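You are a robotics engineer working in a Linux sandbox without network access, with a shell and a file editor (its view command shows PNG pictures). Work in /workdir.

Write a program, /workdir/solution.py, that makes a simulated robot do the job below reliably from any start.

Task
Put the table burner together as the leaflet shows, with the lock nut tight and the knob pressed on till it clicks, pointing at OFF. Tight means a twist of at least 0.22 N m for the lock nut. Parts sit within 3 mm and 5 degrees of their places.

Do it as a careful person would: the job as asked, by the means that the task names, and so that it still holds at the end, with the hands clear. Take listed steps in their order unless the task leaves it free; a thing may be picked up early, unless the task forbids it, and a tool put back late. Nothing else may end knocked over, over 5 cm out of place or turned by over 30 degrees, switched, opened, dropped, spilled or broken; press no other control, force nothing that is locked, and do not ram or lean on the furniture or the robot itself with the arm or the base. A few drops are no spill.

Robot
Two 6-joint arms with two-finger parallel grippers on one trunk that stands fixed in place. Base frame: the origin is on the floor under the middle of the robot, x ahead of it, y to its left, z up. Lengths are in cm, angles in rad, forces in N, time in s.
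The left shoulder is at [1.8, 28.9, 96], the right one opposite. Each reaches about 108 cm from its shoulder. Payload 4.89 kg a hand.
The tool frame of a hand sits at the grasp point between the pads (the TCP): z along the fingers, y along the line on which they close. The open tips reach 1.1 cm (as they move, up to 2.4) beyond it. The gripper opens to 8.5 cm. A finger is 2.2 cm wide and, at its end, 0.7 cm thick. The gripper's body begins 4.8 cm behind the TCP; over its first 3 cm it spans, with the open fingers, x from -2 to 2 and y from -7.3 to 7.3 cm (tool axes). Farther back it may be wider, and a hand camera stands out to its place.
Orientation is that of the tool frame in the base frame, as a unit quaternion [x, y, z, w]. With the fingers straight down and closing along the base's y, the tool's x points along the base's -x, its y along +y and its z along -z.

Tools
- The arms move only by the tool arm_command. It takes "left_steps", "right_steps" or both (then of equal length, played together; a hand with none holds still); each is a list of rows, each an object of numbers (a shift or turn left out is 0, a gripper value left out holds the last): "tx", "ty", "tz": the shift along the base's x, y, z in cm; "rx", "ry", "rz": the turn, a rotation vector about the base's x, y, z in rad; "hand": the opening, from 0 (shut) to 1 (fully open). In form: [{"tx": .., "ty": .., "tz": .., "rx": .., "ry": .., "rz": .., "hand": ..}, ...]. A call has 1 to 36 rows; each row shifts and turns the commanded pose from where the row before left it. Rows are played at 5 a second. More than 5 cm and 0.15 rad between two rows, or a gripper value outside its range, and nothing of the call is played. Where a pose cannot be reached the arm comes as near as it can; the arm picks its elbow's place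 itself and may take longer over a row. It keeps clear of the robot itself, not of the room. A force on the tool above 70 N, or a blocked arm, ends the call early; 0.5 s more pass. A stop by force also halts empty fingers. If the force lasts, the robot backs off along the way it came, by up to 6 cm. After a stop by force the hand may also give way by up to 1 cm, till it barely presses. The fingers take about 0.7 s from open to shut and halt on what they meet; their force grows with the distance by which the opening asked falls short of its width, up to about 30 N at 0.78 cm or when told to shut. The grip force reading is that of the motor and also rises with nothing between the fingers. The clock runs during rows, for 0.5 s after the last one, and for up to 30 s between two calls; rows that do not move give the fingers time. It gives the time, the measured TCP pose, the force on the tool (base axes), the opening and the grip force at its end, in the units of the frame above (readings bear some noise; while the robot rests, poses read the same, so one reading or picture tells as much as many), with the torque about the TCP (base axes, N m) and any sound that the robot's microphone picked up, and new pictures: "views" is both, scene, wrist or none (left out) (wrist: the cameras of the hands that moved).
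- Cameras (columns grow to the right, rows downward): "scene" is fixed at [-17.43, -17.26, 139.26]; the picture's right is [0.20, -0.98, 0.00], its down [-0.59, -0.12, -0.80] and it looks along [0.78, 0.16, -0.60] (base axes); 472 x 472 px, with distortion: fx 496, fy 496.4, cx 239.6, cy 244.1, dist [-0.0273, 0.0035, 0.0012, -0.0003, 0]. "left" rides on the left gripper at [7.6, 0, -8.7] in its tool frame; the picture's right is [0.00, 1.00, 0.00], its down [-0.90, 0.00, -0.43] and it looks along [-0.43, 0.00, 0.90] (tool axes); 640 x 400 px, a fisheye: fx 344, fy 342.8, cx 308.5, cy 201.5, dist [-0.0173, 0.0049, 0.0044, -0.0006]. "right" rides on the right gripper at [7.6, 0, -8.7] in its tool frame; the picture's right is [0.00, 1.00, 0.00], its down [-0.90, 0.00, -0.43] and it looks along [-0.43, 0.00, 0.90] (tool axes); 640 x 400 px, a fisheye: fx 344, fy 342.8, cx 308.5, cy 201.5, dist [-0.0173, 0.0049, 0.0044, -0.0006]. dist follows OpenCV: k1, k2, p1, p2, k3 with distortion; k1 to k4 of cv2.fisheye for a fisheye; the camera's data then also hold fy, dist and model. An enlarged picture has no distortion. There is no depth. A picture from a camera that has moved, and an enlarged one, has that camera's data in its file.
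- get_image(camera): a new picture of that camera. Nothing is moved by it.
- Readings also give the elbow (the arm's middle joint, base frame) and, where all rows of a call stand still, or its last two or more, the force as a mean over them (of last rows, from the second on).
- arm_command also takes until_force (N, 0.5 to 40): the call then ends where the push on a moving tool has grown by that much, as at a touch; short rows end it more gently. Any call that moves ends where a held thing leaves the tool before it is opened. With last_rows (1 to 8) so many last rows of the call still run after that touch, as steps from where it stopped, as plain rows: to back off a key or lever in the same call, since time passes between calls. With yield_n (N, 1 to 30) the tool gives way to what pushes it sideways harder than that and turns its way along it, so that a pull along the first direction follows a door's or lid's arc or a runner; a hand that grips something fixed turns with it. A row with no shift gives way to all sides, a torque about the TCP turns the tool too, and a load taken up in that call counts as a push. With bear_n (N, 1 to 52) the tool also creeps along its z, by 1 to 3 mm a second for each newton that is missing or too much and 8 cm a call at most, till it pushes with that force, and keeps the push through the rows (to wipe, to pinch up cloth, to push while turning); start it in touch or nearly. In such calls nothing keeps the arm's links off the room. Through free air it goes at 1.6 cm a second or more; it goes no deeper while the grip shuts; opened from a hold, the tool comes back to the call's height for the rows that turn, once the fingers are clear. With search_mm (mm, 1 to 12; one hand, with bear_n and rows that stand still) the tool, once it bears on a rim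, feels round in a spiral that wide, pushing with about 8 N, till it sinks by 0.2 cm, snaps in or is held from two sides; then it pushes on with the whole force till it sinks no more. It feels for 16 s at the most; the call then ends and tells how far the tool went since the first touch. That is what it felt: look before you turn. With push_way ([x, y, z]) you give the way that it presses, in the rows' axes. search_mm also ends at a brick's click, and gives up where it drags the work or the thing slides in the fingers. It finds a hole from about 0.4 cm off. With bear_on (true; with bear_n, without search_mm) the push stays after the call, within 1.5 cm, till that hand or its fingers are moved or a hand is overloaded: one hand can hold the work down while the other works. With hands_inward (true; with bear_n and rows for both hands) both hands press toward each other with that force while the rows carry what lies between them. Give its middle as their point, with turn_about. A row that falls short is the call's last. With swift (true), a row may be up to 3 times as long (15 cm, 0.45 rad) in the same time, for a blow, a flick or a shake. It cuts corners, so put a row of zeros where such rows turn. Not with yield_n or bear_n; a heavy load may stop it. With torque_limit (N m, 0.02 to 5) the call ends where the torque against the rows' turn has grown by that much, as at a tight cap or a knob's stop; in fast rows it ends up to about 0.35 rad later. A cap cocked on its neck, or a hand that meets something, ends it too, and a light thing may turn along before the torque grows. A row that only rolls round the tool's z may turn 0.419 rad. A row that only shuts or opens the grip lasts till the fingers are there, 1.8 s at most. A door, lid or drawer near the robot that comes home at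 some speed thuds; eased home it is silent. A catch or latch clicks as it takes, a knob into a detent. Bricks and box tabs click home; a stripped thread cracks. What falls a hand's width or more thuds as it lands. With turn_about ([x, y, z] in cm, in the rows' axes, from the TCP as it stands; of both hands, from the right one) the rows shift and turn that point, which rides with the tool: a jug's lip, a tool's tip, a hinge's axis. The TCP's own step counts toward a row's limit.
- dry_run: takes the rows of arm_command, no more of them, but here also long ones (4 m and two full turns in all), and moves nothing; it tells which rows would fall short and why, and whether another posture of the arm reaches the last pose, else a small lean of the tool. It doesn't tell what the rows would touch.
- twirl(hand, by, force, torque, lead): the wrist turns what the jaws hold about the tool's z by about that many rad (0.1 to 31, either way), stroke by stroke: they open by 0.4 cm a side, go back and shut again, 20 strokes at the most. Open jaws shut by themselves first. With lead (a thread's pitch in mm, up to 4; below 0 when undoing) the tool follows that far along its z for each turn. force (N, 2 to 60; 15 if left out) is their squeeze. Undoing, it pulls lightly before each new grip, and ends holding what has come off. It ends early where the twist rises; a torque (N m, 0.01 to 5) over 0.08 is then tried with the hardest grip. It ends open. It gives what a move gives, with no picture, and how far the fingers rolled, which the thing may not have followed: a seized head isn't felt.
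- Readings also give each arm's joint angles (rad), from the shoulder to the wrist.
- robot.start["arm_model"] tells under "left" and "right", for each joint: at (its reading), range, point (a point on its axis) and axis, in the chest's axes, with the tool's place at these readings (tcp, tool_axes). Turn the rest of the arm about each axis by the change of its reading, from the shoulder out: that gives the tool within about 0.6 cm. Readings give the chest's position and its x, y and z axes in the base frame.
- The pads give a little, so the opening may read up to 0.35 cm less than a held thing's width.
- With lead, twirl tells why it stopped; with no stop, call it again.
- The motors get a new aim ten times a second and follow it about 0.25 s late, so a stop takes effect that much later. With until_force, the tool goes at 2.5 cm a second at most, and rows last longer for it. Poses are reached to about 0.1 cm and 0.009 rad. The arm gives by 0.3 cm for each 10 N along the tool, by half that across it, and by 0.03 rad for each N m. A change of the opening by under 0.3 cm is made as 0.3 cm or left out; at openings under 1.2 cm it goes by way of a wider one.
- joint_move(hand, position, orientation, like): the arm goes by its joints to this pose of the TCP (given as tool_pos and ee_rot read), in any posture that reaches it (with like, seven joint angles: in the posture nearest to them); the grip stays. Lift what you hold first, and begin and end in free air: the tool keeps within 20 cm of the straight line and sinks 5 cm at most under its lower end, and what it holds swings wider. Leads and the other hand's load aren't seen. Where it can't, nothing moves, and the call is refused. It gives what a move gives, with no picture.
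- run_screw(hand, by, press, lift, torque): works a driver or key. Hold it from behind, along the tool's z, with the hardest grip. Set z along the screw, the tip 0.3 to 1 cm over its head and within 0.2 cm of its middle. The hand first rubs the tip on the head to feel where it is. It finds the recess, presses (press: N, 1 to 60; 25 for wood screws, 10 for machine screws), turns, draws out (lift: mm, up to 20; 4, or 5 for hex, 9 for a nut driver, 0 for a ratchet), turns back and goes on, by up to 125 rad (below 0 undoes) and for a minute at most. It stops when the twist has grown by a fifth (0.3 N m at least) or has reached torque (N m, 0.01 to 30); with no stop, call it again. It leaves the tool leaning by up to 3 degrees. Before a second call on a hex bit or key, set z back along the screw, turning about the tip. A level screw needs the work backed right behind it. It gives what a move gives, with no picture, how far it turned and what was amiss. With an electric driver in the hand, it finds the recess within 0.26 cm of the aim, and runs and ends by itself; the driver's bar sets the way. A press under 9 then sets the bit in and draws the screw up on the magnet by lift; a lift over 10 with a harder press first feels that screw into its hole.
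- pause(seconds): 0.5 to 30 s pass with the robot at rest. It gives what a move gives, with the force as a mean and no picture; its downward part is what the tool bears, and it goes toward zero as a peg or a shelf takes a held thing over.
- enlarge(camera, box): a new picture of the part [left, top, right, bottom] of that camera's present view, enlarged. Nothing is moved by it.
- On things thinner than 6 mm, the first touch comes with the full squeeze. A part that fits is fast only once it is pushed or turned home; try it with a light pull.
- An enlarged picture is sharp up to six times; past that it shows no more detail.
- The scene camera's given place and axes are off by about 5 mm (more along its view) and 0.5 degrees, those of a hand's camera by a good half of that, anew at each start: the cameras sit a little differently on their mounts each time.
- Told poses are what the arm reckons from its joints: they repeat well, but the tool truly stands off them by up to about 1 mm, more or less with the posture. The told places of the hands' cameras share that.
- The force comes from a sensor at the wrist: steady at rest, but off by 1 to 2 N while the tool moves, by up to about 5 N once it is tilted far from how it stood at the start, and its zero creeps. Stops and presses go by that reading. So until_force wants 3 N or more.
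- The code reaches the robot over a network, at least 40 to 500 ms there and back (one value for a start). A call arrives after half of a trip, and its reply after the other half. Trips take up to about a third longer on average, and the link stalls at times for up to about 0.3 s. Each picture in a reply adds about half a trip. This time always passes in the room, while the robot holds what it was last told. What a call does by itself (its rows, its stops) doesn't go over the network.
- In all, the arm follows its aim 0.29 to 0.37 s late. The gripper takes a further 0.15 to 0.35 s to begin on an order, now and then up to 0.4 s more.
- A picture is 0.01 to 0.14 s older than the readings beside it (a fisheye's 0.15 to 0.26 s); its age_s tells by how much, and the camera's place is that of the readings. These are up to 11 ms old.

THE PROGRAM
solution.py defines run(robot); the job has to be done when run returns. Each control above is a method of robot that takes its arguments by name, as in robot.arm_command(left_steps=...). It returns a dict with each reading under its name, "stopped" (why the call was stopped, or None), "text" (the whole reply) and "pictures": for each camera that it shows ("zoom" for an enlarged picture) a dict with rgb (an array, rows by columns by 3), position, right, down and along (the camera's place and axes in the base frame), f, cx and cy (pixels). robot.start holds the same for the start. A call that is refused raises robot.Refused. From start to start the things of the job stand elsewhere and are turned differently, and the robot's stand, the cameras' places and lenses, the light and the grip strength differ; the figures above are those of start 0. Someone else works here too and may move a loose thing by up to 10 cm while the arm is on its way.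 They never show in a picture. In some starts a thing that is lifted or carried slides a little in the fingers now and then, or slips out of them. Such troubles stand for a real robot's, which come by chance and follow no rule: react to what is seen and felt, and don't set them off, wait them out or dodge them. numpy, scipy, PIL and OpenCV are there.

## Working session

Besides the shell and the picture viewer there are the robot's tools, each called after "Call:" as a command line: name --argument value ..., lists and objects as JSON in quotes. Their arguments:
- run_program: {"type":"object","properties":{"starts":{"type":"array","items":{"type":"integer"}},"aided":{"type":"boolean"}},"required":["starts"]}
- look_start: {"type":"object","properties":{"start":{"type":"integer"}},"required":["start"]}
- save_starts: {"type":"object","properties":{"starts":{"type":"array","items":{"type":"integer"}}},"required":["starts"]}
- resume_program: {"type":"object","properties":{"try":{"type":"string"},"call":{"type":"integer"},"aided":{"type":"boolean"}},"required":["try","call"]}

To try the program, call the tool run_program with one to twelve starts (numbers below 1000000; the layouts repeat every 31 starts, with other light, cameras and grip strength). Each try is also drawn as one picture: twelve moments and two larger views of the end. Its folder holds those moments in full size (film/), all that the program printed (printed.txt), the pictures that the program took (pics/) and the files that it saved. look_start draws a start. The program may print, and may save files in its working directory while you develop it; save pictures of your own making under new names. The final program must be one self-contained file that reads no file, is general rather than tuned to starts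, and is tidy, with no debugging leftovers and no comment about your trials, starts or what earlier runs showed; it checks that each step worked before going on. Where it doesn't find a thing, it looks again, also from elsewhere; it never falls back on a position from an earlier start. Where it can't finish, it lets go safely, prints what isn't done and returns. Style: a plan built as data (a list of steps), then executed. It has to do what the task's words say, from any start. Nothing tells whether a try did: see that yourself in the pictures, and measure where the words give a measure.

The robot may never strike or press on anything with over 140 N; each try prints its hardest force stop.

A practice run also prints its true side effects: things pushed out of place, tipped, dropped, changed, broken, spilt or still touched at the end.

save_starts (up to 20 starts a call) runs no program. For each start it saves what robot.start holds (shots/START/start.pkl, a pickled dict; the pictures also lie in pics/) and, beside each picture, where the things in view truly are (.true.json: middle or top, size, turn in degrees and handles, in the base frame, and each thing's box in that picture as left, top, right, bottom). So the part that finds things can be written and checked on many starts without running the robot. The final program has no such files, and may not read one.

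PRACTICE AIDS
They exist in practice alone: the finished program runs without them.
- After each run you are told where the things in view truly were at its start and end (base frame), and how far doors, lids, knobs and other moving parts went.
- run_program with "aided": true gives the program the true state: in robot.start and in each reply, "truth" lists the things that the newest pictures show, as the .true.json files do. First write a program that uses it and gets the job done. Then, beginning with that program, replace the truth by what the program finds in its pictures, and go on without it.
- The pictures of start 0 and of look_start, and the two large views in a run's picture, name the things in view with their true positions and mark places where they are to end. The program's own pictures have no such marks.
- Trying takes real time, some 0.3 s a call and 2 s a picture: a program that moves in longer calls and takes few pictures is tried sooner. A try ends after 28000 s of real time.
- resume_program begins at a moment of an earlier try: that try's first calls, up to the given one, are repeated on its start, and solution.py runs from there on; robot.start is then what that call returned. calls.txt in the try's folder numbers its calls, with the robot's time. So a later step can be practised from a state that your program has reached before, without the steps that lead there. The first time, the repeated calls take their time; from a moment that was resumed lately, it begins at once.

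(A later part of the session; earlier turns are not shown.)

View /workdir/work/a.png

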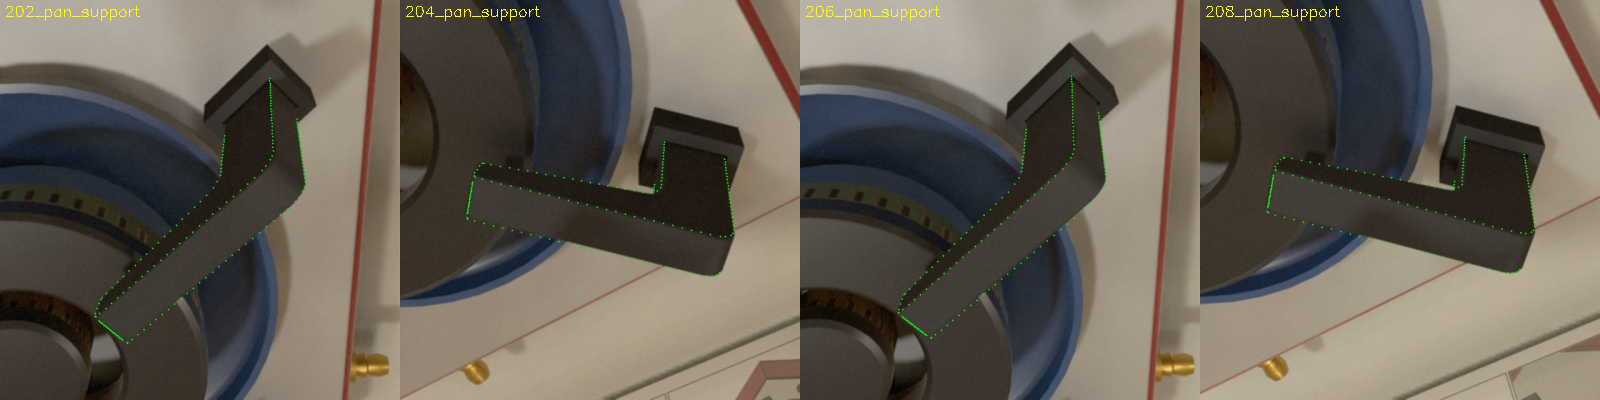

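```bash
cd /workdir && ls && wc -l src/*.py work/*.py && cat work/build.sh && cat src/a_geometry.py
```

```text
pics
runs
shots
solution.py
src
src_v1
start0
work
   313 src/a_geometry.py
   339 src/b_vision.py
   140 src/c_arm.py
    73 src/d_plan.py
   458 src/e_job.py
  1323 work/_ab.py
    83 work/debug.py
    69 work/dev.py
    23 work/e1.py
    31 work/e2.py
    26 work/e3.py
    16 work/e4.py
    26 work/lib.py
    25 work/m1.py
    24 work/m2.py
    29 work/m3.py
    26 work/m4.py
    17 work/m5.py
    16 work/m6.py
    19 work/mont.py
    13 work/sheet.py
    13 work/sum.py
    16 work/t1.py
    14 work/t2.py
    16 work/t3.py
    20 work/t4.py
     6 work/t_knob.py
    25 work/t_off.py
    13 work/t_sup.py
    64 work/vis0.py
  3276 total
#!/bin/sh
# build.sh [final | state.pkl]
cd /workdir; cat src/[a-z]_*.py > solution.py
if [ "$1" != final ]; then cat work/debug.py >> solution.py; fi
case "$1" in *.pkl) python3 -c "
import base64,pickle,sys
b=open('$1','rb').read(); print('resume at call',pickle.loads(b)['call'])
open('solution.py','a').write('_RESUME = %r\n'%base64.b64encode(b))";; esac
python3 -c "import ast;ast.parse(open('/workdir/solution.py').read())" && wc -l solution.py
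"""Puts the table burner together with the right hand, guided by that hand's camera.

Lengths are in cm, angles in degrees unless named otherwise, poses are 4 x 4 matrices.
"""
from dataclasses import dataclass, replace

import cv2
import numpy as np
from scipy.ndimage import minimum_filter
from scipy.optimize import least_squares
from scipy.spatial.transform import Rotation

# ---------------------------------------------------------------------------------------------
# Poses
# ---------------------------------------------------------------------------------------------

DOWN = np.diag([-1.0, 1.0, -1.0, 1.0])


def shift(x=0.0, y=0.0, z=0.0):
    pose = np.eye(4)
    pose[:3, 3] = x, y, z
    return pose


def turn(axis, degrees):
    pose = np.eye(4)
    pose[:3, :3] = Rotation.from_euler(axis, degrees, degrees=True).as_matrix()
    return pose


def twist(values):
    """The pose(s) of a shift followed by a rotation vector in degrees."""
    values = np.asarray(values, float)
    pose = np.tile(np.eye(4), values.shape[:-1] + (1, 1))
    pose[..., :3, :3] = Rotation.from_rotvec(np.radians(values[..., 3:])).as_matrix()
    pose[..., :3, 3] = values[..., :3]
    return pose


def untwist(pose):
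    return np.r_[pose[:3, 3], np.degrees(Rotation.from_matrix(pose[:3, :3]).as_rotvec())]


def inverse(pose):
    return np.linalg.inv(pose)


def varied(pose, frame, values):
    """The pose(s) after a twist that is given in the axes of the frame."""
    return frame @ twist(values) @ (inverse(frame) @ pose)


def apply(pose, points):
    return np.asarray(points, float) @ np.swapaxes(pose[..., :3, :3], -1, -2) + (
        pose[:3, 3] if pose.ndim == 2 else pose[:, None, :3, 3])


def place(pose):
    return pose[:3, 3].copy()


def moved_to(pose, point):
    return shift(*(np.asarray(point) - place(pose))) @ pose


def heading(pose):
    return np.degrees(np.arctan2(pose[1, 0], pose[0, 0]))


def lean(pose):
    return np.degrees(np.arccos(np.clip(pose[2, 2], -1, 1)))


def yaw(tool):
    """How far a hand is turned about the upright, within the span that the wrist covers."""
    return (np.degrees(np.arctan2(-tool[0, 1], tool[1, 1])) + 155) % 360 - 155


def between(start, goal, share):
    """A tool pose on the way between two, turning only within the wrist's span."""
    first, last = (turn("z", -yaw(pose)) @ moved_to(pose, (0, 0, 0)) for pose in (start, goal))
    tilted = first @ twist(untwist(inverse(first) @ last) * share)
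    turned = turn("z", yaw(start) + share * (yaw(goal) - yaw(start))) @ tilted
    return moved_to(turned, place(start) + share * (place(goal) - place(start)))


def raised(pose, height):
    return shift(z=max(0.0, height - pose[2, 3])) @ pose


def wrap(degrees):
    return (degrees + 180.0) % 360.0 - 180.0


def apart(a, b):
    """The level distance between two poses."""
    return float(np.linalg.norm(a[:2, 3] - b[:2, 3]))


# ---------------------------------------------------------------------------------------------
# Shapes: the edges that show in a picture and the solid that hides them
# ---------------------------------------------------------------------------------------------

def circle(radius, z, count=None, centre=(0.0, 0.0)):
    """Edge samples of a level circle, each a point and a tangent."""
    angle = np.linspace(0, 2 * np.pi, count or int(36 + 9 * radius), endpoint=False)
    cos, sin, zero = np.cos(angle), np.sin(angle), np.zeros_like(angle)
    return np.c_[centre[0] + radius * cos, centre[1] + radius * sin, zero + z, -sin, cos, zero]


def line(start, end, gap=0.2):
    start, end = np.array(start, float), np.array(end, float)
    length = np.linalg.norm(end - start)
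    count = max(2, round(length / gap))
    margin = min(0.3, 0.15 / length)
    points = start + np.linspace(margin, 1 - margin, count)[:, None] * (end - start)
    return np.c_[points, np.tile((end - start) / length, (count, 1))]


def loop(corners, gap=0.2):
    return np.vstack([line(a, b, gap) for a, b in zip(corners, corners[1:] + corners[:1])])


def rectangle(x, y, z):
    return [(x, y, z), (-x, y, z), (-x, -y, z), (x, -y, z)]


def carried(pose, edges):
    return np.c_[apply(pose, edges[:, :3]), edges[:, 3:] @ pose[:3, :3].T]


class Section:
    """A polygon in a plane that tells how far points lie outside it, up to 4 cm."""
    GRID, BORDER = 0.02, 200

    def __init__(self, corners):
        corners = np.array(corners, float)
        self.low = corners.min(0) - self.GRID * self.BORDER
        cells = np.round((corners - self.low) / self.GRID).astype(np.int32)
        mask = np.zeros(cells.max(0)[::-1] + self.BORDER, np.uint8)
        cv2.fillPoly(mask, [cells], 1)
        outside, inside = (cv2.distanceTransform(part, cv2.DIST_L2, 5) for part in (1 - mask, mask))
        self.field = (outside - inside) * self.GRID

    def distance(self, a, b):
        column = np.clip(np.round((a - self.low[0]) / self.GRID), 0, self.field.shape[1] - 1)
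        row = np.clip(np.round((b - self.low[1]) / self.GRID), 0, self.field.shape[0] - 1)
        return self.field[row.astype(int), column.astype(int)]


def box_distance(points, middle, half):
    return (np.abs(points - middle) - half).max(-1)


class Round:
    """A turned part, by its profile of (radius, height) corners; its origin is under its middle."""
    symmetric = True

    def __init__(self, profile, rims, colour, face):
        self.section = Section([(r if r else -0.5, z) for r, z in profile])
        self.radius, self.height = np.max(profile, axis=0)
        self.edges = np.vstack([circle(*profile[index]) for index in rims])
        self.colour = colour
        self.face = np.vstack([circle(r, z, 9)[:, :3] for r, z in face])
        self.middle = np.array([0.0, 0.0, self.height / 2])
        outline = np.vstack([profile, loop([(r, z, 0) for r, z in profile], 1.0)[::2, :2]])
        self.skin = np.vstack([circle(r, z, int(8 + 5 * r))[:, :3] for r, z in outline])
        self.lies = [np.eye(4)] + [turn("x", 90)] * int(self.radius < 2.0)

    def distance(self, points):
        return self.section.distance(np.hypot(points[..., 0], points[..., 1]), points[..., 2])


class Support:
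    """An L-shaped pan support; its origin is under its leg and its arm points along x."""
    symmetric = False
    colour = "black"
    HALF = 0.6
    OUTLINE = [(-1.0, 0.0), (-1.0, 6.9), (-0.85, 7.25), (-0.5, 7.4), (5.7, 7.4), (5.8, 7.3), (5.8, 6.5),
               (5.7, 6.42), (1.35, 5.75), (1.0, 5.35), (1.0, 0.0)]

    def __init__(self):
        self.section = Section(self.OUTLINE)
        faces = [[(x, y, z) for x, z in self.OUTLINE] for y in (-self.HALF, self.HALF)]
        across = [line((x, -self.HALF, z), (x, self.HALF, z), 0.05)
                  for x, z in [(-1.0, 0.0), (1.0, 0.0), (5.77, 7.37)]]
        self.edges = np.vstack([loop(face, 0.25) for face in faces] + across)
        self.face = np.array([(x, 0.0, 6.9) for x in np.linspace(0, 5.2, 7)]
                             + [(0.0, 0.0, z) for z in np.linspace(2.0, 6.0, 6)])
        self.middle = np.array([1.6, 0.0, 4.9])
        self.skin = np.vstack(faces + [loop(face, 0.7)[:, :3] for face in faces])
        self.radius, self.height = 5.6, 7.4
        self.lies = [turn("x", 90), turn("x", -90), np.eye(4)]

    def distance(self, points):
        return np.maximum(np.abs(points[..., 1]) - self.HALF, self.section.distance(points[..., 0], points[..., 2]))


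class Block:
    """The drying block; its origin is on the table under the middle of its row of slots."""
    symmetric = False
    colour = "wood"
    SLOTS = [shift(-0.1, y, 0.5) @ turn("y", 3.0) for y in (6.6, 2.2, -2.2, -6.6)]

    def __init__(self):
        boxes = [loop(rectangle(3.0, 8.8, z), 0.4) for z in (0.0, 2.4)]
        self.edges = carried(shift(1.1), np.vstack(boxes))
        self.face = np.array([(x, y, 2.4) for x in (-1.4, 1.0, 3.4) for y in (-8.2, -4.4, 0.0, 4.4, 8.2)])
        self.middle = np.array([1.1, 0.0, 1.2])
        self.radius, self.height = 10.5, 2.4

    def distance(self, points):
        return box_distance(points, self.middle, (3.0, 8.8, 1.2))


class Body:
    """The burner body; its origin is on its top plate under the stem, and OFF lies along y."""
    symmetric = False
    colour = "black"
    HEIGHT = 6.0
    SPINDLE = shift(0.0, -12.82, 0.0)
    SOCKET_TOP = 1.8
    SOCKETS = [turn("z", angle) @ shift(10.5) @ turn("z", 180) for angle in (135, -135, 45, -45)]
    BOSS = [(-0.5, -0.5), (2.97, -0.5), (2.97, 0.63), (2.8, 0.8), (0.9, 0.8), (0.9, 2.2), (0.7, 2.4),
            (0.7, 3.45), (0.55, 3.6), (-0.5, 3.6)]
    BOXES = [((0, -2.5, -3.0), (11.5, 13.5, 3.0)), ((0, -12.82, 0.68), (0.3, 0.3, 0.69)), ((0, 12, -3), (7, 1.5, 0.8))]

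    def __init__(self):
        self.section = Section(self.BOSS)
        outer, inner = (1.452, 1.052), (1.035, 0.635)
        socket = np.vstack([loop(rectangle(*outer, self.SOCKET_TOP)), loop(rectangle(*inner, self.SOCKET_TOP), 0.3),
                            loop(rectangle(*outer, 0.0), 0.3)]
                           + [line((x, y, 0.0), (x, y, z), 0.4) for x, y, z in rectangle(*outer, self.SOCKET_TOP)])
        self.edges = np.vstack([carried(pose, socket) for pose in self.SOCKETS]
                               + [circle(2.8, 0.8), circle(0.55, 3.6, 20),
                                  circle(0.9, 0.13, 30, self.SPINDLE[:2, 3])])
        self.face = np.vstack([apply(pose, rectangle(1.2, 0.8, self.SOCKET_TOP)) for pose in self.SOCKETS])
        self.middle = np.zeros(3)
        self.radius, self.height = 12.0, 3.6

    def distance(self, points):
        x, y, z = np.abs(points[..., 0]), np.abs(points[..., 1]), points[..., 2]
        along, across = np.abs((x + y) * 0.5 ** 0.5 - 10.5), np.abs(x - y) * 0.5 ** 0.5
        sockets = np.maximum(np.abs(np.maximum(along - 1.245, across - 0.845)) - 0.21, np.abs(z - 0.9) - 0.9)
        return np.min([sockets, self.section.distance(np.hypot(x, y), z)]
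                      + [box_distance(points, *box) for box in self.BOXES], axis=0)


def fingertip(width):
    """How far the fingertips reach beyond the TCP at this opening."""
    return 2.42 - 5.715 * (1 - np.sqrt(1 - ((width / 2 - 0.62) / 5.715) ** 2))


class Gripper:
    """The hand at one opening, in the tool's frame."""

    def __init__(self, width):
        self.half, self.tip = width / 2, fingertip(width)
        finger = [(x, self.half + y, self.tip - back) for x in np.linspace(-1.1, 1.1, 5)
                  for y, back in [(0, 0), (0.7, 0), (0, 1.0), (1.35, 0.7), (1.35, 2.0), (1.4, 3.7)]]
        link = [(x, min(self.half + y, 7.3), self.tip - back) for x in (-2, 0, 2)
                for y, back in [(2.4, 4.2), (4.5, 7), (6, 9)]]
        palm = [(x, y, -7.0) for x in (-3.7, 3.7) for y in (0, 2, 4)]
        camera = [(x, y, -7.0) for x in (6.0, 8.0, 10.0) for y in (0, 2.5)]
        half = np.array(finger + link + palm + camera)
        self.skin = np.vstack([half, half * (1, -1, 1)])

    def hides(self, points):
        x, y, back = np.abs(points[..., 0]), np.abs(points[..., 1]) - self.half, self.tip - points[..., 2]
        finger = (x < 1.2) & (y > -0.05) & (y < 1.5) & (back > -0.1)
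        inner = np.maximum(-0.1 - 0.8 * np.maximum(back - 4.8, 0), 0.5 - self.half)
        link = (x < 2.1) & (back > 3.7) & (y > inner) & (y < np.minimum(2.4 + 0.8 * (back - 3.7), 6.5))
        return finger | link | ((x < 3.7) & (y + self.half < 4.4) & (points[..., 2] < -7.0))


SHAPES = {
    "body": Body(),
    "block": Block(),
    "pan support": Support(),
    "drip dish": Round([(3.07, 0), (3.07, 0.25), (7.7, 0.6), (8.0, 0.8), (8.0, 1.4), (8.31, 1.4), (8.31, 0.6),
                        (7.9, 0.25), (4.0, 0)], [1, 4, 5], "blue", [(4.5, 0.35), (6.5, 0.5)]),
    "burner base": Round([(0.94, 0), (0.94, 0.5), (4.91, 0.5), (4.91, 1.9), (5.0, 2.0), (5.41, 2.0), (5.41, 0.3),
                          (5.1, 0)], [1, 2, 4, 5, 6], "grey", [(2.0, 0.5), (3.5, 0.5)]),
    "lock nut": Round([(0.95, 0), (0.95, 1.2), (1.53, 1.2), (1.59, 1.1), (1.59, 0.1), (1.53, 0)],
                      [0, 1, 2, 4], "orange", [(1.15, 1.2), (1.3, 1.2)]),
    "small flame crown": Round([(0.75, 0.1), (0.75, 1.2), (1.3, 1.2), (1.3, 1.9), (1.4, 2.0), (1.9, 2.0), (1.9, 0.4),
                                (1.6, 0), (0.85, 0)], [0, 1, 3, 4, 5, 6], "brass", [(1.5, 2.0), (1.7, 2.0)]),
    "small enamel disc": Round([(0, 0), (0, 1.5), (1.9, 1.5), (2.1, 1.3), (2.1, 0.62), (1.22, 0.62), (1.22, 0)],
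                               [2, 3, 4], "black", [(0.8, 1.5), (1.6, 1.5)]),
    "large flame crown": Round([(3.6, 0), (3.6, 2.0), (3.7, 2.1), (5.6, 2.1), (5.6, 0.7), (4.8, 0.7), (4.8, 0)],
                               [0, 2, 3, 4], "brass", [(4.2, 2.1), (5.1, 2.1)]),
    "enamel ring": Round([(3.0, 0), (3.0, 1.3), (3.2, 1.5), (5.5, 1.5), (5.7, 1.3), (5.7, 0.6), (3.48, 0.6),
                          (3.48, 0)], [0, 1, 2, 3, 4, 5], "black", [(3.8, 1.5), (5.0, 1.5)]),
    "gas knob": Round([(0, 0), (0, 2.3), (1.3, 2.3), (1.5, 2.1), (1.6, 0.6), (1.8, 0.4), (1.8, 0)],
                      [2, 3, 5, 6], "black", [(0.7, 2.3), (1.1, 2.3)]),
}


@dataclass(eq=False)
class Thing:
    """A shape at a pose, with how well the last picture bore that out (0 to 1)."""
    shape: object
    pose: np.ndarray
    match: float = 0.0

    def middle(self):
        return apply(self.pose, self.shape.middle)

    def distance(self, points):
        return self.shape.distance(apply(inverse(self.pose), points))
```

```bash
cd /workdir && cat src/b_vision.py
```

```text
# ---------------------------------------------------------------------------------------------
# Seeing: shapes are laid over the edges and colours of a picture
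# ---------------------------------------------------------------------------------------------

def camera_pose(picture):
    pose = np.eye(4)
    axes = np.c_[picture["right"], picture["down"], picture["along"]]
    pose[:3, :3] = Rotation.from_matrix(axes).as_matrix()
    pose[:3, 3] = picture["position"]
    return pose


class Lens:
    def __init__(self, picture):
        self.focal = np.array([picture["f"], picture.get("fy", picture["f"])])
        self.centre = np.array([picture["cx"], picture["cy"]])
        self.fisheye = picture["dist"] if picture.get("model") == "fisheye" else None
        self.size = np.array(picture["rgb"].shape[1::-1])

    def project(self, points):
        if self.fisheye is None:
            return points[..., :2] / np.maximum(points[..., 2:], 0.1) * self.focal + self.centre
        radius = np.hypot(points[..., 0], points[..., 1]) + 1e-9
        angle = np.arctan2(radius, points[..., 2])
        bent = angle * np.polyval(np.r_[self.fisheye[::-1], 1.0], angle ** 2)
        return points[..., :2] * (bent / radius)[..., None] * self.focal + self.centre


class View:
    """A picture of the hand camera, with the hand as it stood."""
    WAYS = 8

    def __init__(self, picture, mount, hand):
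        self.lens, self.told, self.hand = Lens(picture), camera_pose(picture), hand
        self.camera = self.told @ mount
        self.image = cv2.GaussianBlur(picture["rgb"].astype(np.float32), (0, 0), 0.8)
        sample = self.image[::4, ::4].reshape(-1, 3)
        self.white = np.median(sample[sample[:, 2] >= np.percentile(sample[:, 2], 75)], axis=0)
        self.maps = {}

    def project(self, points):
        return self.lens.project(apply(inverse(self.camera), points))

    def scale(self, point):
        """Pixels to a cm at this point."""
        return self.lens.focal[0] / np.linalg.norm(point - place(self.camera))

    def inside(self, pixels):
        return np.all((pixels > 3) & (pixels < self.lens.size - 4), axis=-1)

    def cells(self, pixels):
        cell = np.clip(np.round(pixels), 0, self.lens.size - 1).astype(int)
        return cell[..., 1], cell[..., 0]

    def sees(self, points, things):
        """Which of the points are in the picture and hidden neither by the things nor by the hand."""
        rays = place(self.camera) - points
        length = np.linalg.norm(rays, axis=1, keepdims=True)
        steps = np.r_[np.arange(0.08, 3, 0.08), np.arange(3, 14, 0.2)]
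        near = points[:, None] + np.minimum(steps, length)[..., None] * (rays / length)[:, None]
        free = self.inside(self.project(points))
        for thing in things:
            free &= thing.distance(near).min(1) > -0.03
        far = place(self.camera) - np.minimum(np.arange(3, 18, 0.2), length)[..., None] * (rays / length)[:, None]
        return free & ~self.hand.shape.hides(apply(inverse(self.hand.pose), far)).any(1)

    def coloured(self, colour):
        """Where the picture has this colour, as judged against its white."""
        if colour not in self.maps:
            tone = np.log(self.image / self.white + 0.05)
            warm, red = tone[..., 0] - tone[..., 2], tone[..., 0] - tone[..., 1]
            light = np.exp(tone[..., 1])
            self.maps[colour] = {
                "blue": lambda: warm < -0.4,
                "brass": lambda: ((warm > 0.45) & (red < 0.36 * warm) & (light > 0.25))
                | ((self.image[..., 1] > 238) & (light > 1.1)),
                "orange": lambda: (warm > 0.45) & (red > 0.36 * warm) & (red < 0.85 * warm),
                "wood": lambda: (warm > 0.25) & (warm < 0.95) & (red > 0.2 * warm) & (red < 0.6 * warm),
                "grey": lambda: (np.abs(warm + 0.08) < 0.25) & (light > 0.35),
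                "black": lambda: (light < 0.62) & (np.abs(warm + 0.1) < 0.42),
            }[colour]()
        return self.maps[colour]

    def edge_maps(self, tolerance):
        """For each of WAYS directions, how strong an edge lies within about `tolerance` pixels."""
        if "edges" not in self.maps:
            dx, dy = (cv2.Sobel(self.image, cv2.CV_32F, *order) / 8 for order in ((1, 0), (0, 1)))
            cos, sin = (dx * dx - dy * dy).mean(2), (2 * dx * dy).mean(2)
            size = np.hypot(cos, sin) ** 0.5 / (self.image.mean(2) + 25)
            normal = np.arctan2(sin, cos) / 2
            column, row = np.meshgrid(*(np.arange(n, dtype=np.float32) for n in self.lens.size))
            crest = np.ones(size.shape, bool)
            for side in (-1, 1):
                crest &= size >= cv2.remap(size, column + side * np.cos(normal), row + side * np.sin(normal),
                                           cv2.INTER_LINEAR)
            strength = edge_strength(size) * crest
            self.maps["edges"] = [strength * np.cos(normal - np.pi * way / self.WAYS) ** 16
                                  for way in range(self.WAYS)]
        reach = max(1, round(tolerance))
        if reach not in self.maps:
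            disc = cv2.getStructuringElement(cv2.MORPH_ELLIPSE, (2 * reach + 1,) * 2)
            self.maps[reach] = np.array([cv2.GaussianBlur(cv2.dilate(way.astype(np.float32), disc), (0, 0), reach * 0.7)
                                         for way in self.maps["edges"]])
        return self.maps[reach]

    def edge_score(self, poses, edges, tolerance):
        """How well the edges fit the picture at each of the poses."""
        relative = inverse(self.camera) @ poses
        pixels = self.lens.project(apply(relative, edges[:, :3]))
        ahead = self.lens.project(apply(relative, edges[:, :3] + 0.05 * edges[:, 3:])) - pixels
        way = np.round(np.arctan2(-ahead[..., 0], ahead[..., 1]) / np.pi * self.WAYS).astype(int) % self.WAYS
        return (self.edge_maps(tolerance)[(way,) + self.cells(pixels)] * self.inside(pixels)).mean(-1)

    def crossings(self, pixels, normals, reach):
        """Offsets and strengths of the edges met along each normal."""
        offsets = np.arange(-reach - 1, reach + 1.01, 0.5)
        profile = 0
        for aside in (-1.5, 0, 1.5):
            at = pixels[:, None] + offsets[:, None] * normals[:, None] + aside * (normals[:, None, ::-1] * (1, -1))
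            at = at.astype(np.float32)
            profile = profile + cv2.remap(self.image, at[..., 0], at[..., 1], cv2.INTER_LINEAR,
                                          borderMode=cv2.BORDER_REPLICATE) / 3
        slope = np.sqrt(np.square(profile[:, 2:] - profile[:, :-2]).mean(2))
        before, here, after = slope[:, :-2], slope[:, 1:-1], slope[:, 2:]
        peak = (here > before) & (here >= after)
        fine = 0.25 * (before - after) / np.minimum(before - 2 * here + after, -1e-6) * peak
        return offsets[2:-2] + fine, peak * edge_strength(here / (profile[:, 2:-2].mean(2) + 25))


def edge_strength(contrast):
    return np.clip((contrast - 0.012) / 0.035, 0, 1)


def visible_edges(view, thing, others):
    edges = thing.shape.edges
    return edges[view.sees(apply(thing.pose, edges[:, :3]), [thing] + list(others))]


def colour_share(view, thing, others=()):
    """The share of the thing's visible face that has its colour."""
    points = apply(thing.pose, thing.shape.face)
    points = points[view.sees(points, others)]
    if len(points) < 3:
        return 0.0
    return float(view.coloured(thing.shape.colour)[view.cells(view.project(points))].mean())


def refine(views, thing, spread, others=(), frame=None, start=None, widths=(4, 2, 1.2, 0.8), mount_spread=None):
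    """Fits the thing's pose, and if asked the camera's mount, to the edges in the views.

    `spread` is how far the pose may differ from the thing's, along and about the axes of `frame`
    (its own, if left out). Returns the fitted thing and the change of the mount.
    """
    frame = thing.pose if frame is None else frame
    prior = np.r_[spread, np.zeros(6) if mount_spread is None else mount_spread]
    free = np.flatnonzero(prior)
    stiffness = np.diag(prior[free] ** -2.0)
    state = np.r_[np.zeros(6) if start is None else start, np.zeros(6)]
    shown = [visible_edges(view, replace(thing, pose=varied(thing.pose, frame, state[:6])), others) for view in views]
    sights = [(view, edges) for view, edges in zip(views, shown) if len(edges)]
    if sum(map(len, shown)) < 12:
        return replace(thing, match=0.0), np.eye(4)

    def pixels(values, ahead=0.0):
        pose = varied(thing.pose, frame, values[:6])
        return [view.lens.project(apply(inverse(view.camera @ twist(values[6:])) @ pose,
                                        edges[:, :3] + ahead * edges[:, 3:])) for view, edges in sights]

    for width in widths:
        now = pixels(state)
        normals = [(b - a)[:, ::-1] * (1, -1) for a, b in zip(now, pixels(state, 0.02))]
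        normals = [n / (np.linalg.norm(n, axis=1, keepdims=True) + 1e-12) for n in normals]
        found = [view.crossings(p, n, int(3 * width) + 1) for (view, _), p, n in zip(sights, now, normals)]
        offset, strength = (np.vstack(part) for part in zip(*found))
        slopes = np.array([((np.vstack(pixels(state + 1e-3 * np.eye(12)[i])) - np.vstack(now))
                            * np.vstack(normals)).sum(1) / 1e-3 for i in free]).T
        step = np.zeros(len(free))
        for _ in range(8):
            pull = strength * np.exp(-0.5 * ((offset - (slopes @ step)[:, None]) / width) ** 2)
            total = pull.sum(1)
            aim, weight = (pull * offset).sum(1) / (total + 1e-9), total / (total + 0.2) / (2 + width)
            step = np.linalg.solve(slopes.T @ (slopes * weight[:, None]) + stiffness,
                                   slopes.T @ (weight * aim) - stiffness @ state[free])
        state[free] += step
    close = np.sqrt(strength) * np.exp(-0.5 * ((offset - (slopes @ step)[:, None]) / 1.3) ** 2)
    return Thing(thing.shape, varied(thing.pose, frame, state[:6]), float(close.max(1).mean())), twist(state[6:])


def track(view, thing, spread, others=(), frame=None):
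    """Finds the thing near its pose: tries many poses within the spread and refines the best."""
    spread, frame = np.array(spread, float), thing.pose if frame is None else frame
    edges = visible_edges(view, thing, others)
    if len(edges) < 12:
        return replace(thing, match=0.0)
    edges = edges[::max(1, len(edges) // 120)]
    random = np.random.default_rng(0)
    sway = max(spread[:3].max(), np.radians(spread[3:].max()) * thing.shape.radius)
    tolerance = np.clip(view.scale(thing.middle()) * sway / 12, 1, 7)
    trials = random.normal(size=(3000, 6)) * spread * random.uniform(0.2, 1.2, (3000, 1))
    starts = [np.zeros(6)]
    score = view.edge_score(varied(thing.pose, frame, trials), edges, tolerance)
    for _ in range(4):
        best = trials[score.argmax()]
        nearby = best + random.normal(size=(300, 6)) * spread / 6
        starts.append(nearby[view.edge_score(varied(thing.pose, frame, nearby), edges, tolerance).argmax()])
        score[np.linalg.norm((trials - best) / np.maximum(spread, 1e-9), axis=1) < 0.6] = 0
    widths = (1.5 * tolerance + 1, tolerance / 2 + 1, 1.5, 1.0)
    fits = [refine([view], thing, spread, others, frame, start, widths)[0] for start in starts]
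    best = max(fits, key=lambda fit: fit.match)
    start = untwist(inverse(frame) @ best.pose @ inverse(thing.pose) @ frame)
    return refine([view], thing, spread, others, frame, start, (1.2, 0.8))[0]


def standing(shape, height, headings=(0.0,)):
    """Upright poses all over the work area at this height, one batch for each heading."""
    pitch = 0.3 if shape.symmetric else 0.6
    x, y = np.meshgrid(np.arange(15, 105, pitch), np.arange(-35, 30, pitch))
    for angle in headings:
        poses = np.tile(turn("z", angle), (x.size, 1, 1))
        poses[:, :3, 3] = np.c_[x.ravel(), y.ravel(), np.full(x.size, height)]
        yield poses


def fallen(shape, things, table, centre, reach):
    """Poses in which the shape can have come to rest near the centre, on the table or on the things."""
    pitch = 0.4
    cells, border = int(reach / pitch), int(shape.radius / pitch) + 3
    steps = np.arange(-cells - border, cells + border + 1) * pitch
    ground = np.stack(np.meshgrid(centre[0] + steps, centre[1] + steps, 0.0, indexing="ij"), -1)[:, :, 0]
    relief = np.full(ground.shape[:2], table, np.float32)
    for thing in things:
        near = np.linalg.norm(ground[..., :2] - thing.middle()[:2], axis=-1) < 1.7 * thing.shape.radius
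        heights = table + np.arange(0, 14, 0.1)
        solid = thing.distance(ground[near][:, None] + heights[:, None] * (0, 0, 1)) < 0.02
        relief[near] = np.maximum(relief[near], (solid * heights).max(1, initial=table))
    windows = np.lib.stride_tricks.sliding_window_view(relief, (2 * cells + 1,) * 2)
    spots = ground[border:-border, border:-border]
    rolls, nods = range(0, 360, 10), [0] if shape.symmetric else range(-90, 91, 10)
    for angle in range(0, 180 if shape.symmetric else 360, 12):
        turns = np.array([[turn("z", angle) @ turn("y", nod) @ turn("x", roll) @ shift(*-shape.middle)
                           for nod in nods] for roll in rolls])
        levels = np.empty(turns.shape[:2] + spots.shape[:2], np.float32)
        for index in np.ndindex(turns.shape[:2]):
            skin = apply(turns[index], shape.skin).astype(np.float32)
            row, column = np.round(skin[:, :2] / pitch).astype(int).T + border
            levels[index] = (windows[row, column] - skin[:, 2, None, None]).max(0)
        stable = levels <= minimum_filter(levels, (3, 3, 1, 1), mode=("wrap", "nearest", "nearest", "nearest")) + 0.1
        for index in np.ndindex(turns.shape[:2]):
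            middles = spots[stable[index]] + levels[index][stable[index]][:, None] * (0, 0, 1)
            poses = np.tile(turns[index], (len(middles), 1, 1))
            poses[:, :3, 3] += middles
            yield poses


def search(view, shape, batches, spread, others=(), count=3):
    """The poses that fit the view best, out of batches that each share one orientation."""
    painted = view.coloured(shape.colour)
    found, scores, tolerance = [], [], None

    def shares(poses, points):
        pixels = view.project(apply(poses, points))
        return (painted[view.cells(pixels)] & view.inside(pixels)).mean(1)

    for poses in batches:
        poses = poses[shares(poses, shape.face[::4]) > 0.3]
        share = shares(poses, shape.face)
        poses, share = poses[share > 0.35], share[share > 0.35]
        if len(poses):
            tolerance = tolerance or view.scale(place(poses[len(poses) // 2])) * spread[0] / 2.5
            edges = exposed_edges(shape, poses[0], view.camera[:3, 2])
            score = view.edge_score(poses, edges, tolerance) * (0.5 + 0.5 * share)
            best = np.argsort(-score)[:300]
            found.append(poses[best])
            scores.append(score[best])
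    if not found:
        return []
    poses, scores, things = np.vstack(found), np.concatenate(scores), []
    corners = apply(poses, shape.face[[0, -1]] * (0, 0, 1) if shape.symmetric else shape.face[[6, 7]])
    while len(things) < count and scores.max() > 0.15:
        best = scores.argmax()
        scores[np.linalg.norm(corners - corners[best], axis=-1).max(1) < 1.2] = 0
        thing = refine([view], Thing(shape, poses[best]), spread, others, widths=(2 * tolerance, tolerance, 1.0))[0]
        seen = len(visible_edges(view, thing, others)) / len(shape.edges)
        trust = (0.5 + 0.5 * colour_share(view, thing, others)) * min(1.0, seen / 0.4)
        things.append(replace(thing, match=thing.match * trust))
    return sorted(things, key=lambda thing: -thing.match)


def exposed_edges(shape, pose, sight):
    """Some fifty samples of the edges that the shape does not hide from this line of sight."""
    edges = shape.edges[::max(1, len(shape.edges) // 90)]
    rays = edges[:, None, :3] - np.arange(0.1, 2.5, 0.15)[:, None] * (sight @ pose[:3, :3])
    return edges[shape.distance(rays).min(1) > -0.03]


def calibrate(views, body):
    """The body and the change of the camera's mount that agree with all the views."""
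    fits = [track(view, body, (0.8, 0.8, 0.8, 1.0, 1.0, 1.5)) for view in views]
    pairs = [(view, fit) for view, fit in zip(views, fits) if fit.match > 0.5]
    if len(pairs) < 4:
        return replace(body, match=0.0), np.eye(4)

    def misfit(values):
        pose, mount = body.pose @ twist(values[:6]), twist(values[6:])
        gaps = [apply(view.camera @ mount @ inverse(view.camera) @ fit.pose, body.shape.face)
                - apply(pose, body.shape.face) for view, fit in pairs]
        return np.r_[np.ravel(gaps), 0.02 * values]

    values = least_squares(misfit, np.zeros(12), loss="soft_l1", f_scale=0.1).x
    mount = twist(values[6:])
    for view in views:
        view.camera = view.camera @ mount
    body, rest = refine(views, replace(body, pose=body.pose @ twist(values[:6])), (0.5, 0.5, 0.5, 0.3, 0.3, 1.0),
                        widths=(3, 1.5, 1.0, 0.8), mount_spread=(0.3, 0.3, 0.3, 0.5, 0.5, 0.5))
    return body, mount @ rest


def marked(view, knob):
    """The knob, turned so that its y axis runs along its white mark."""
    along = np.linspace(0.3, 1.1, 17)

    def light(poses, across):
        x, y = np.meshgrid(across, along)
        points = np.c_[x.ravel(), y.ravel(), np.full(x.size, knob.shape.height)]
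        at = view.project(apply(poses, points)).astype(np.float32).reshape(-1, len(across), 2)
        values = cv2.remap(view.image.mean(2), at[..., 0], at[..., 1], cv2.INTER_LINEAR)
        return values.reshape(poses.shape[:-2] + x.shape)

    poses = np.array([knob.pose @ turn("z", angle) for angle in range(0, 360, 2)])
    values = light(poses, (-0.25, 0.0, 0.25))
    stripe = np.median(values[..., 1] - np.maximum(values[..., 0], values[..., 2]), axis=1)
    if stripe.max() < 8:
        return replace(knob, match=0.0)
    pose, across = poses[stripe.argmax()], np.linspace(-0.25, 0.25, 51)
    values = light(pose, across)
    low, high = np.median(values, axis=1, keepdims=True), values.max(1, keepdims=True)
    weights = np.clip((values - low) / (high - low + 1e-6) - 0.3, 0, 0.4) + 1e-9
    slope = np.polyfit(along, weights @ across / weights.sum(1), 1)[0]
    return replace(knob, pose=pose @ turn("z", -np.degrees(np.arctan(slope))))
```

```bash
cd /workdir && cat src/c_arm.py src/d_plan.py
```

```text
# ---------------------------------------------------------------------------------------------
# Moving
# ---------------------------------------------------------------------------------------------

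OPEN = 8.53
SHOULDER = np.array([6.0, -42.0, 96.0])
STRETCH = 80.3


class Trouble(Exception):
    """An attempt went wrong; another one may mend it."""


class Failure(Exception):
    """The job can't be finished."""


def tool_pose(reading, side):
    pose = shift(*reading[side + "_tool_pos"])
    pose[:3, :3] = Rotation.from_quat(reading[side + "_ee_rot"]).as_matrix()
    return pose


def wrist(tool):
    """The middles of the right arm's three wrist housings for this tool pose, from the hand inwards."""
    outer = place(tool) - 24.2 * tool[:3, 2]
    x, y = (outer - SHOULDER)[:2]
    pan = np.arctan2(y, x) - np.arcsin(min(1.0, 13.3 / np.hypot(x, y)))
    axis = np.array([-np.sin(pan), np.cos(pan), 0.0])
    link = np.cross(axis, tool[:3, 2])
    inner = outer + 10.0 * link / np.linalg.norm(link)
    return np.array([outer, inner, inner - 13.3 * axis])


def in_reach(tool):
    return 22.0 < np.linalg.norm(wrist(tool)[2] - SHOULDER) < STRETCH


def drawn_in(tool):
    """The tool pose, brought as much nearer to the robot as the arm's length requires."""
    while np.linalg.norm(wrist(tool)[2] - SHOULDER) > STRETCH:
        tool = shift(*0.005 * (SHOULDER - place(tool))[:2]) @ tool
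    return tool


def outline(tool, width):
    """Points on the hand and on the undersides of the wrist."""
    underside = np.vstack([circle(r, z, 6)[:, :3] for r, z in [(2.5, -5.8), (5.5, -3.0)]])
    return np.vstack([apply(tool, Gripper(width).skin)] + [middle + underside for middle in wrist(tool)])


def rows_along(start, path, stride):
    """The rows that lead in straight lines through the poses of the path."""
    rows = []
    for goal in path:
        way = np.r_[place(goal) - place(start), Rotation.from_matrix(goal[:3, :3] @ start[:3, :3].T).as_rotvec()]
        count = int(np.ceil(max(np.linalg.norm(way[:3]) / stride, np.linalg.norm(way[3:]) / 0.14, 1)))
        rows += [dict(zip(("tx", "ty", "tz", "rx", "ry", "rz"), map(float, way / count))) for _ in range(count)]
        start = goal
    return rows


def still(count):
    return [{"tz": 0.0} for _ in range(count)]


class Arm:
    """The right arm with its hand and camera."""

    def __init__(self, robot):
        self.robot, self.reading = robot, robot.start
        picture = robot.start["pictures"]["right"]
        self.lens = Lens(picture)
        self.eye = inverse(self.pose) @ camera_pose(picture)
        self.mount = np.eye(4)
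        self.clicked = False

    @property
    def pose(self):
        return tool_pose(self.reading, "right")

    @property
    def width(self):
        return self.reading["right_width"]

    def play(self, rows, **options):
        """Plays the rows and tells why they were stopped, if they were."""
        for first in range(0, len(rows), 36):
            self.reading = self.robot.arm_command(right_steps=rows[first:first + 36], **options)
            self.clicked |= any(sound in self.reading["text"].partition("heard:")[2] for sound in ("snap", "click"))
            if self.reading["stopped"]:
                return self.reading["stopped"]
        return None

    def move(self, *path, stride=4.5, width=None):
        """Goes through free air and comes to rest."""
        rows = rows_along(self.pose, path, stride) + still(2)
        if width is not None:
            rows[0]["hand"] = float(np.clip(width / OPEN, 0, 1))
        stopped = self.play(rows)
        if stopped:
            raise Trouble(f"a move was {stopped}")

    def feel(self, goal, force=5.0, stride=0.3):
        """Goes gently towards the goal and tells whether it touched something on the way."""
        return self.play(rows_along(self.pose, [goal], stride) + still(1), until_force=force) is not None

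    def grip(self, width):
        self.play([{"hand": float(np.clip(width / OPEN, 0, 1))}] + still(1))

    def twirl(self, **options):
        self.reading = self.robot.twirl(hand="right", **options)
        return self.reading["text"]

    def look(self, points=None):
        """A view of all that the camera sees, or one enlarged around these points."""
        box = None
        if points is not None:
            pixels = self.lens.project(apply(inverse(self.pose @ self.eye @ self.mount), points))
            low, high = np.maximum(pixels.min(0) - 12, 0), np.minimum(pixels.max(0) + 12, self.lens.size)
            if min(high - low) > 20 and max(high - low) < 340:
                box = [int(value) for value in (*low, *high)]
        if box:
            picture = self.robot.enlarge(camera="right", box=box)["pictures"]["zoom"]
        else:
            picture = self.robot.get_image(camera="right")["pictures"]["right"]
        return View(picture, self.mount, Thing(Gripper(self.width), self.pose))

    def aimed_at(self, point, distance, angle=0.0, pitch=0.0):
        """The tool pose that has the point in the middle of the picture, or as near that as can be."""
        pose = turn("z", angle) @ turn("y", -pitch) @ DOWN
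        return drawn_in(shift(*(point - apply(pose @ self.eye, (0, 0, distance)))) @ pose)


def park_left_arm(robot):
    start = tool_pose(robot.start, "left")
    rows = rows_along(start, [shift(z=18) @ start, moved_to(start, (35, 50, 125))], 4.5)
    robot.arm_command(left_steps=rows[:36])


# ---------------------------------------------------------------------------------------------
# The plan
# ---------------------------------------------------------------------------------------------

@dataclass(frozen=True, eq=False)
class Grip:
    """A way to hold a part: the tool's pose on it, the opening, and whether it can be put on so."""
    tool: np.ndarray
    width: float
    fits: bool


def pinch(at, width, low, pitch, fits, behind=0.8):
    """The grip that closes along the y axis of `at`, leans about it and keeps the fingertips `low` above it."""
    rise = behind * np.cos(np.radians(pitch)) + 1.1 * abs(np.sin(np.radians(pitch)))
    tool = at @ shift(z=low + rise) @ turn("y", -pitch) @ DOWN @ shift(z=behind - fingertip(width))
    return Grip(tool, width, fits)


def round_grips(width, tips, aside=0.0, pitches=(), angles=range(0, 360, 15)):
    """Grips across a round part or, `aside` from its axis, on its wall; the leaning ones serve to fetch it."""
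    places = [(angle, turn("z", angle) @ shift(y=y)) for angle in range(0, 360, 15) for y in {aside, -aside}]
    return [pinch(at, width, tips, 0, angle in angles) for angle, at in places] + [
        pinch(at, width, 0.3, sign * pitch, False) for _, at in places for pitch in pitches for sign in (1, -1)]


def support_grips():
    """Grips on the corner of a standing support, and on the leg or the arm of one that lies flat."""
    grips = [pinch(shift(0.4), 1.21, 4.75, pitch, True, behind=1.2) for pitch in range(14, 43, 4)]
    for side in (1, -1):
        leg = shift(0.0, -0.6 * side, 3.47) @ turn("x", -90 * side) @ turn("z", -90 * side)
        arm = shift(3.4, -0.6 * side, 6.7) @ turn("x", -90 * side)
        grips.append(pinch(leg, 2.0, 0.1, -55, True))
        grips += [pinch(at @ turn("z", angle), width, 0.15, pitch, False) for at, width in [(leg, 2.0), (arm, 1.4)]
                  for angle in (0, 180) for pitch in (0, 20, -20, 35, -35)]
    return grips


@dataclass(frozen=True, eq=False)
class Step:
    """A part, its seat on the body and its grips.

    `depth` is the way from its first touch to the seat, `short` how far above the seat it may be let go,
    `play` how much the fingers can open there, and `finish` how it is made fast.
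    """
    part: str
    seat: np.ndarray
    grips: list
    depth: float
    short: float = 0.3
    play: float = 1.0
    finish: str = ""

    @property
    def shape(self):
        return SHAPES[self.part]


PLAN = [
    Step("drip dish", shift(z=0.0), round_grips(0.3, 0.7, aside=8.15), depth=3.6),
    Step("burner base", shift(z=0.8), round_grips(0.55, 0.9, aside=5.13), depth=2.8),
    Step("lock nut", shift(z=1.3), round_grips(3.17, 0.35, pitches=(20, 35, 55)), depth=2.3, short=1.15,
         finish="screw"),
    Step("small flame crown", shift(z=2.5), round_grips(3.81, 0.8, pitches=(20, 35, 55)), depth=1.1),
    Step("small enamel disc", shift(z=3.88), round_grips(4.2, 0.6, pitches=(20, 35)), depth=0.62),
    Step("large flame crown", shift(z=2.1), round_grips(2.11, 1.1, aside=4.5, pitches=(20, 35)), depth=0.7, play=0.2),
    Step("enamel ring", shift(z=3.6), round_grips(2.88, 0.8, aside=4.25, pitches=(20, 35)), depth=0.6, short=0.5,
         play=0.2),
    Step("gas knob", Body.SPINDLE @ shift(z=0.22), round_grips(3.23, 0.9, pitches=(20, 35, 55), angles=(0, 90, 270)),
         depth=1.2, short=0.45, finish="click"),
] + [Step("pan support", socket, support_grips(), depth=1.8, short=0.6) for socket in Body.SOCKETS]
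```

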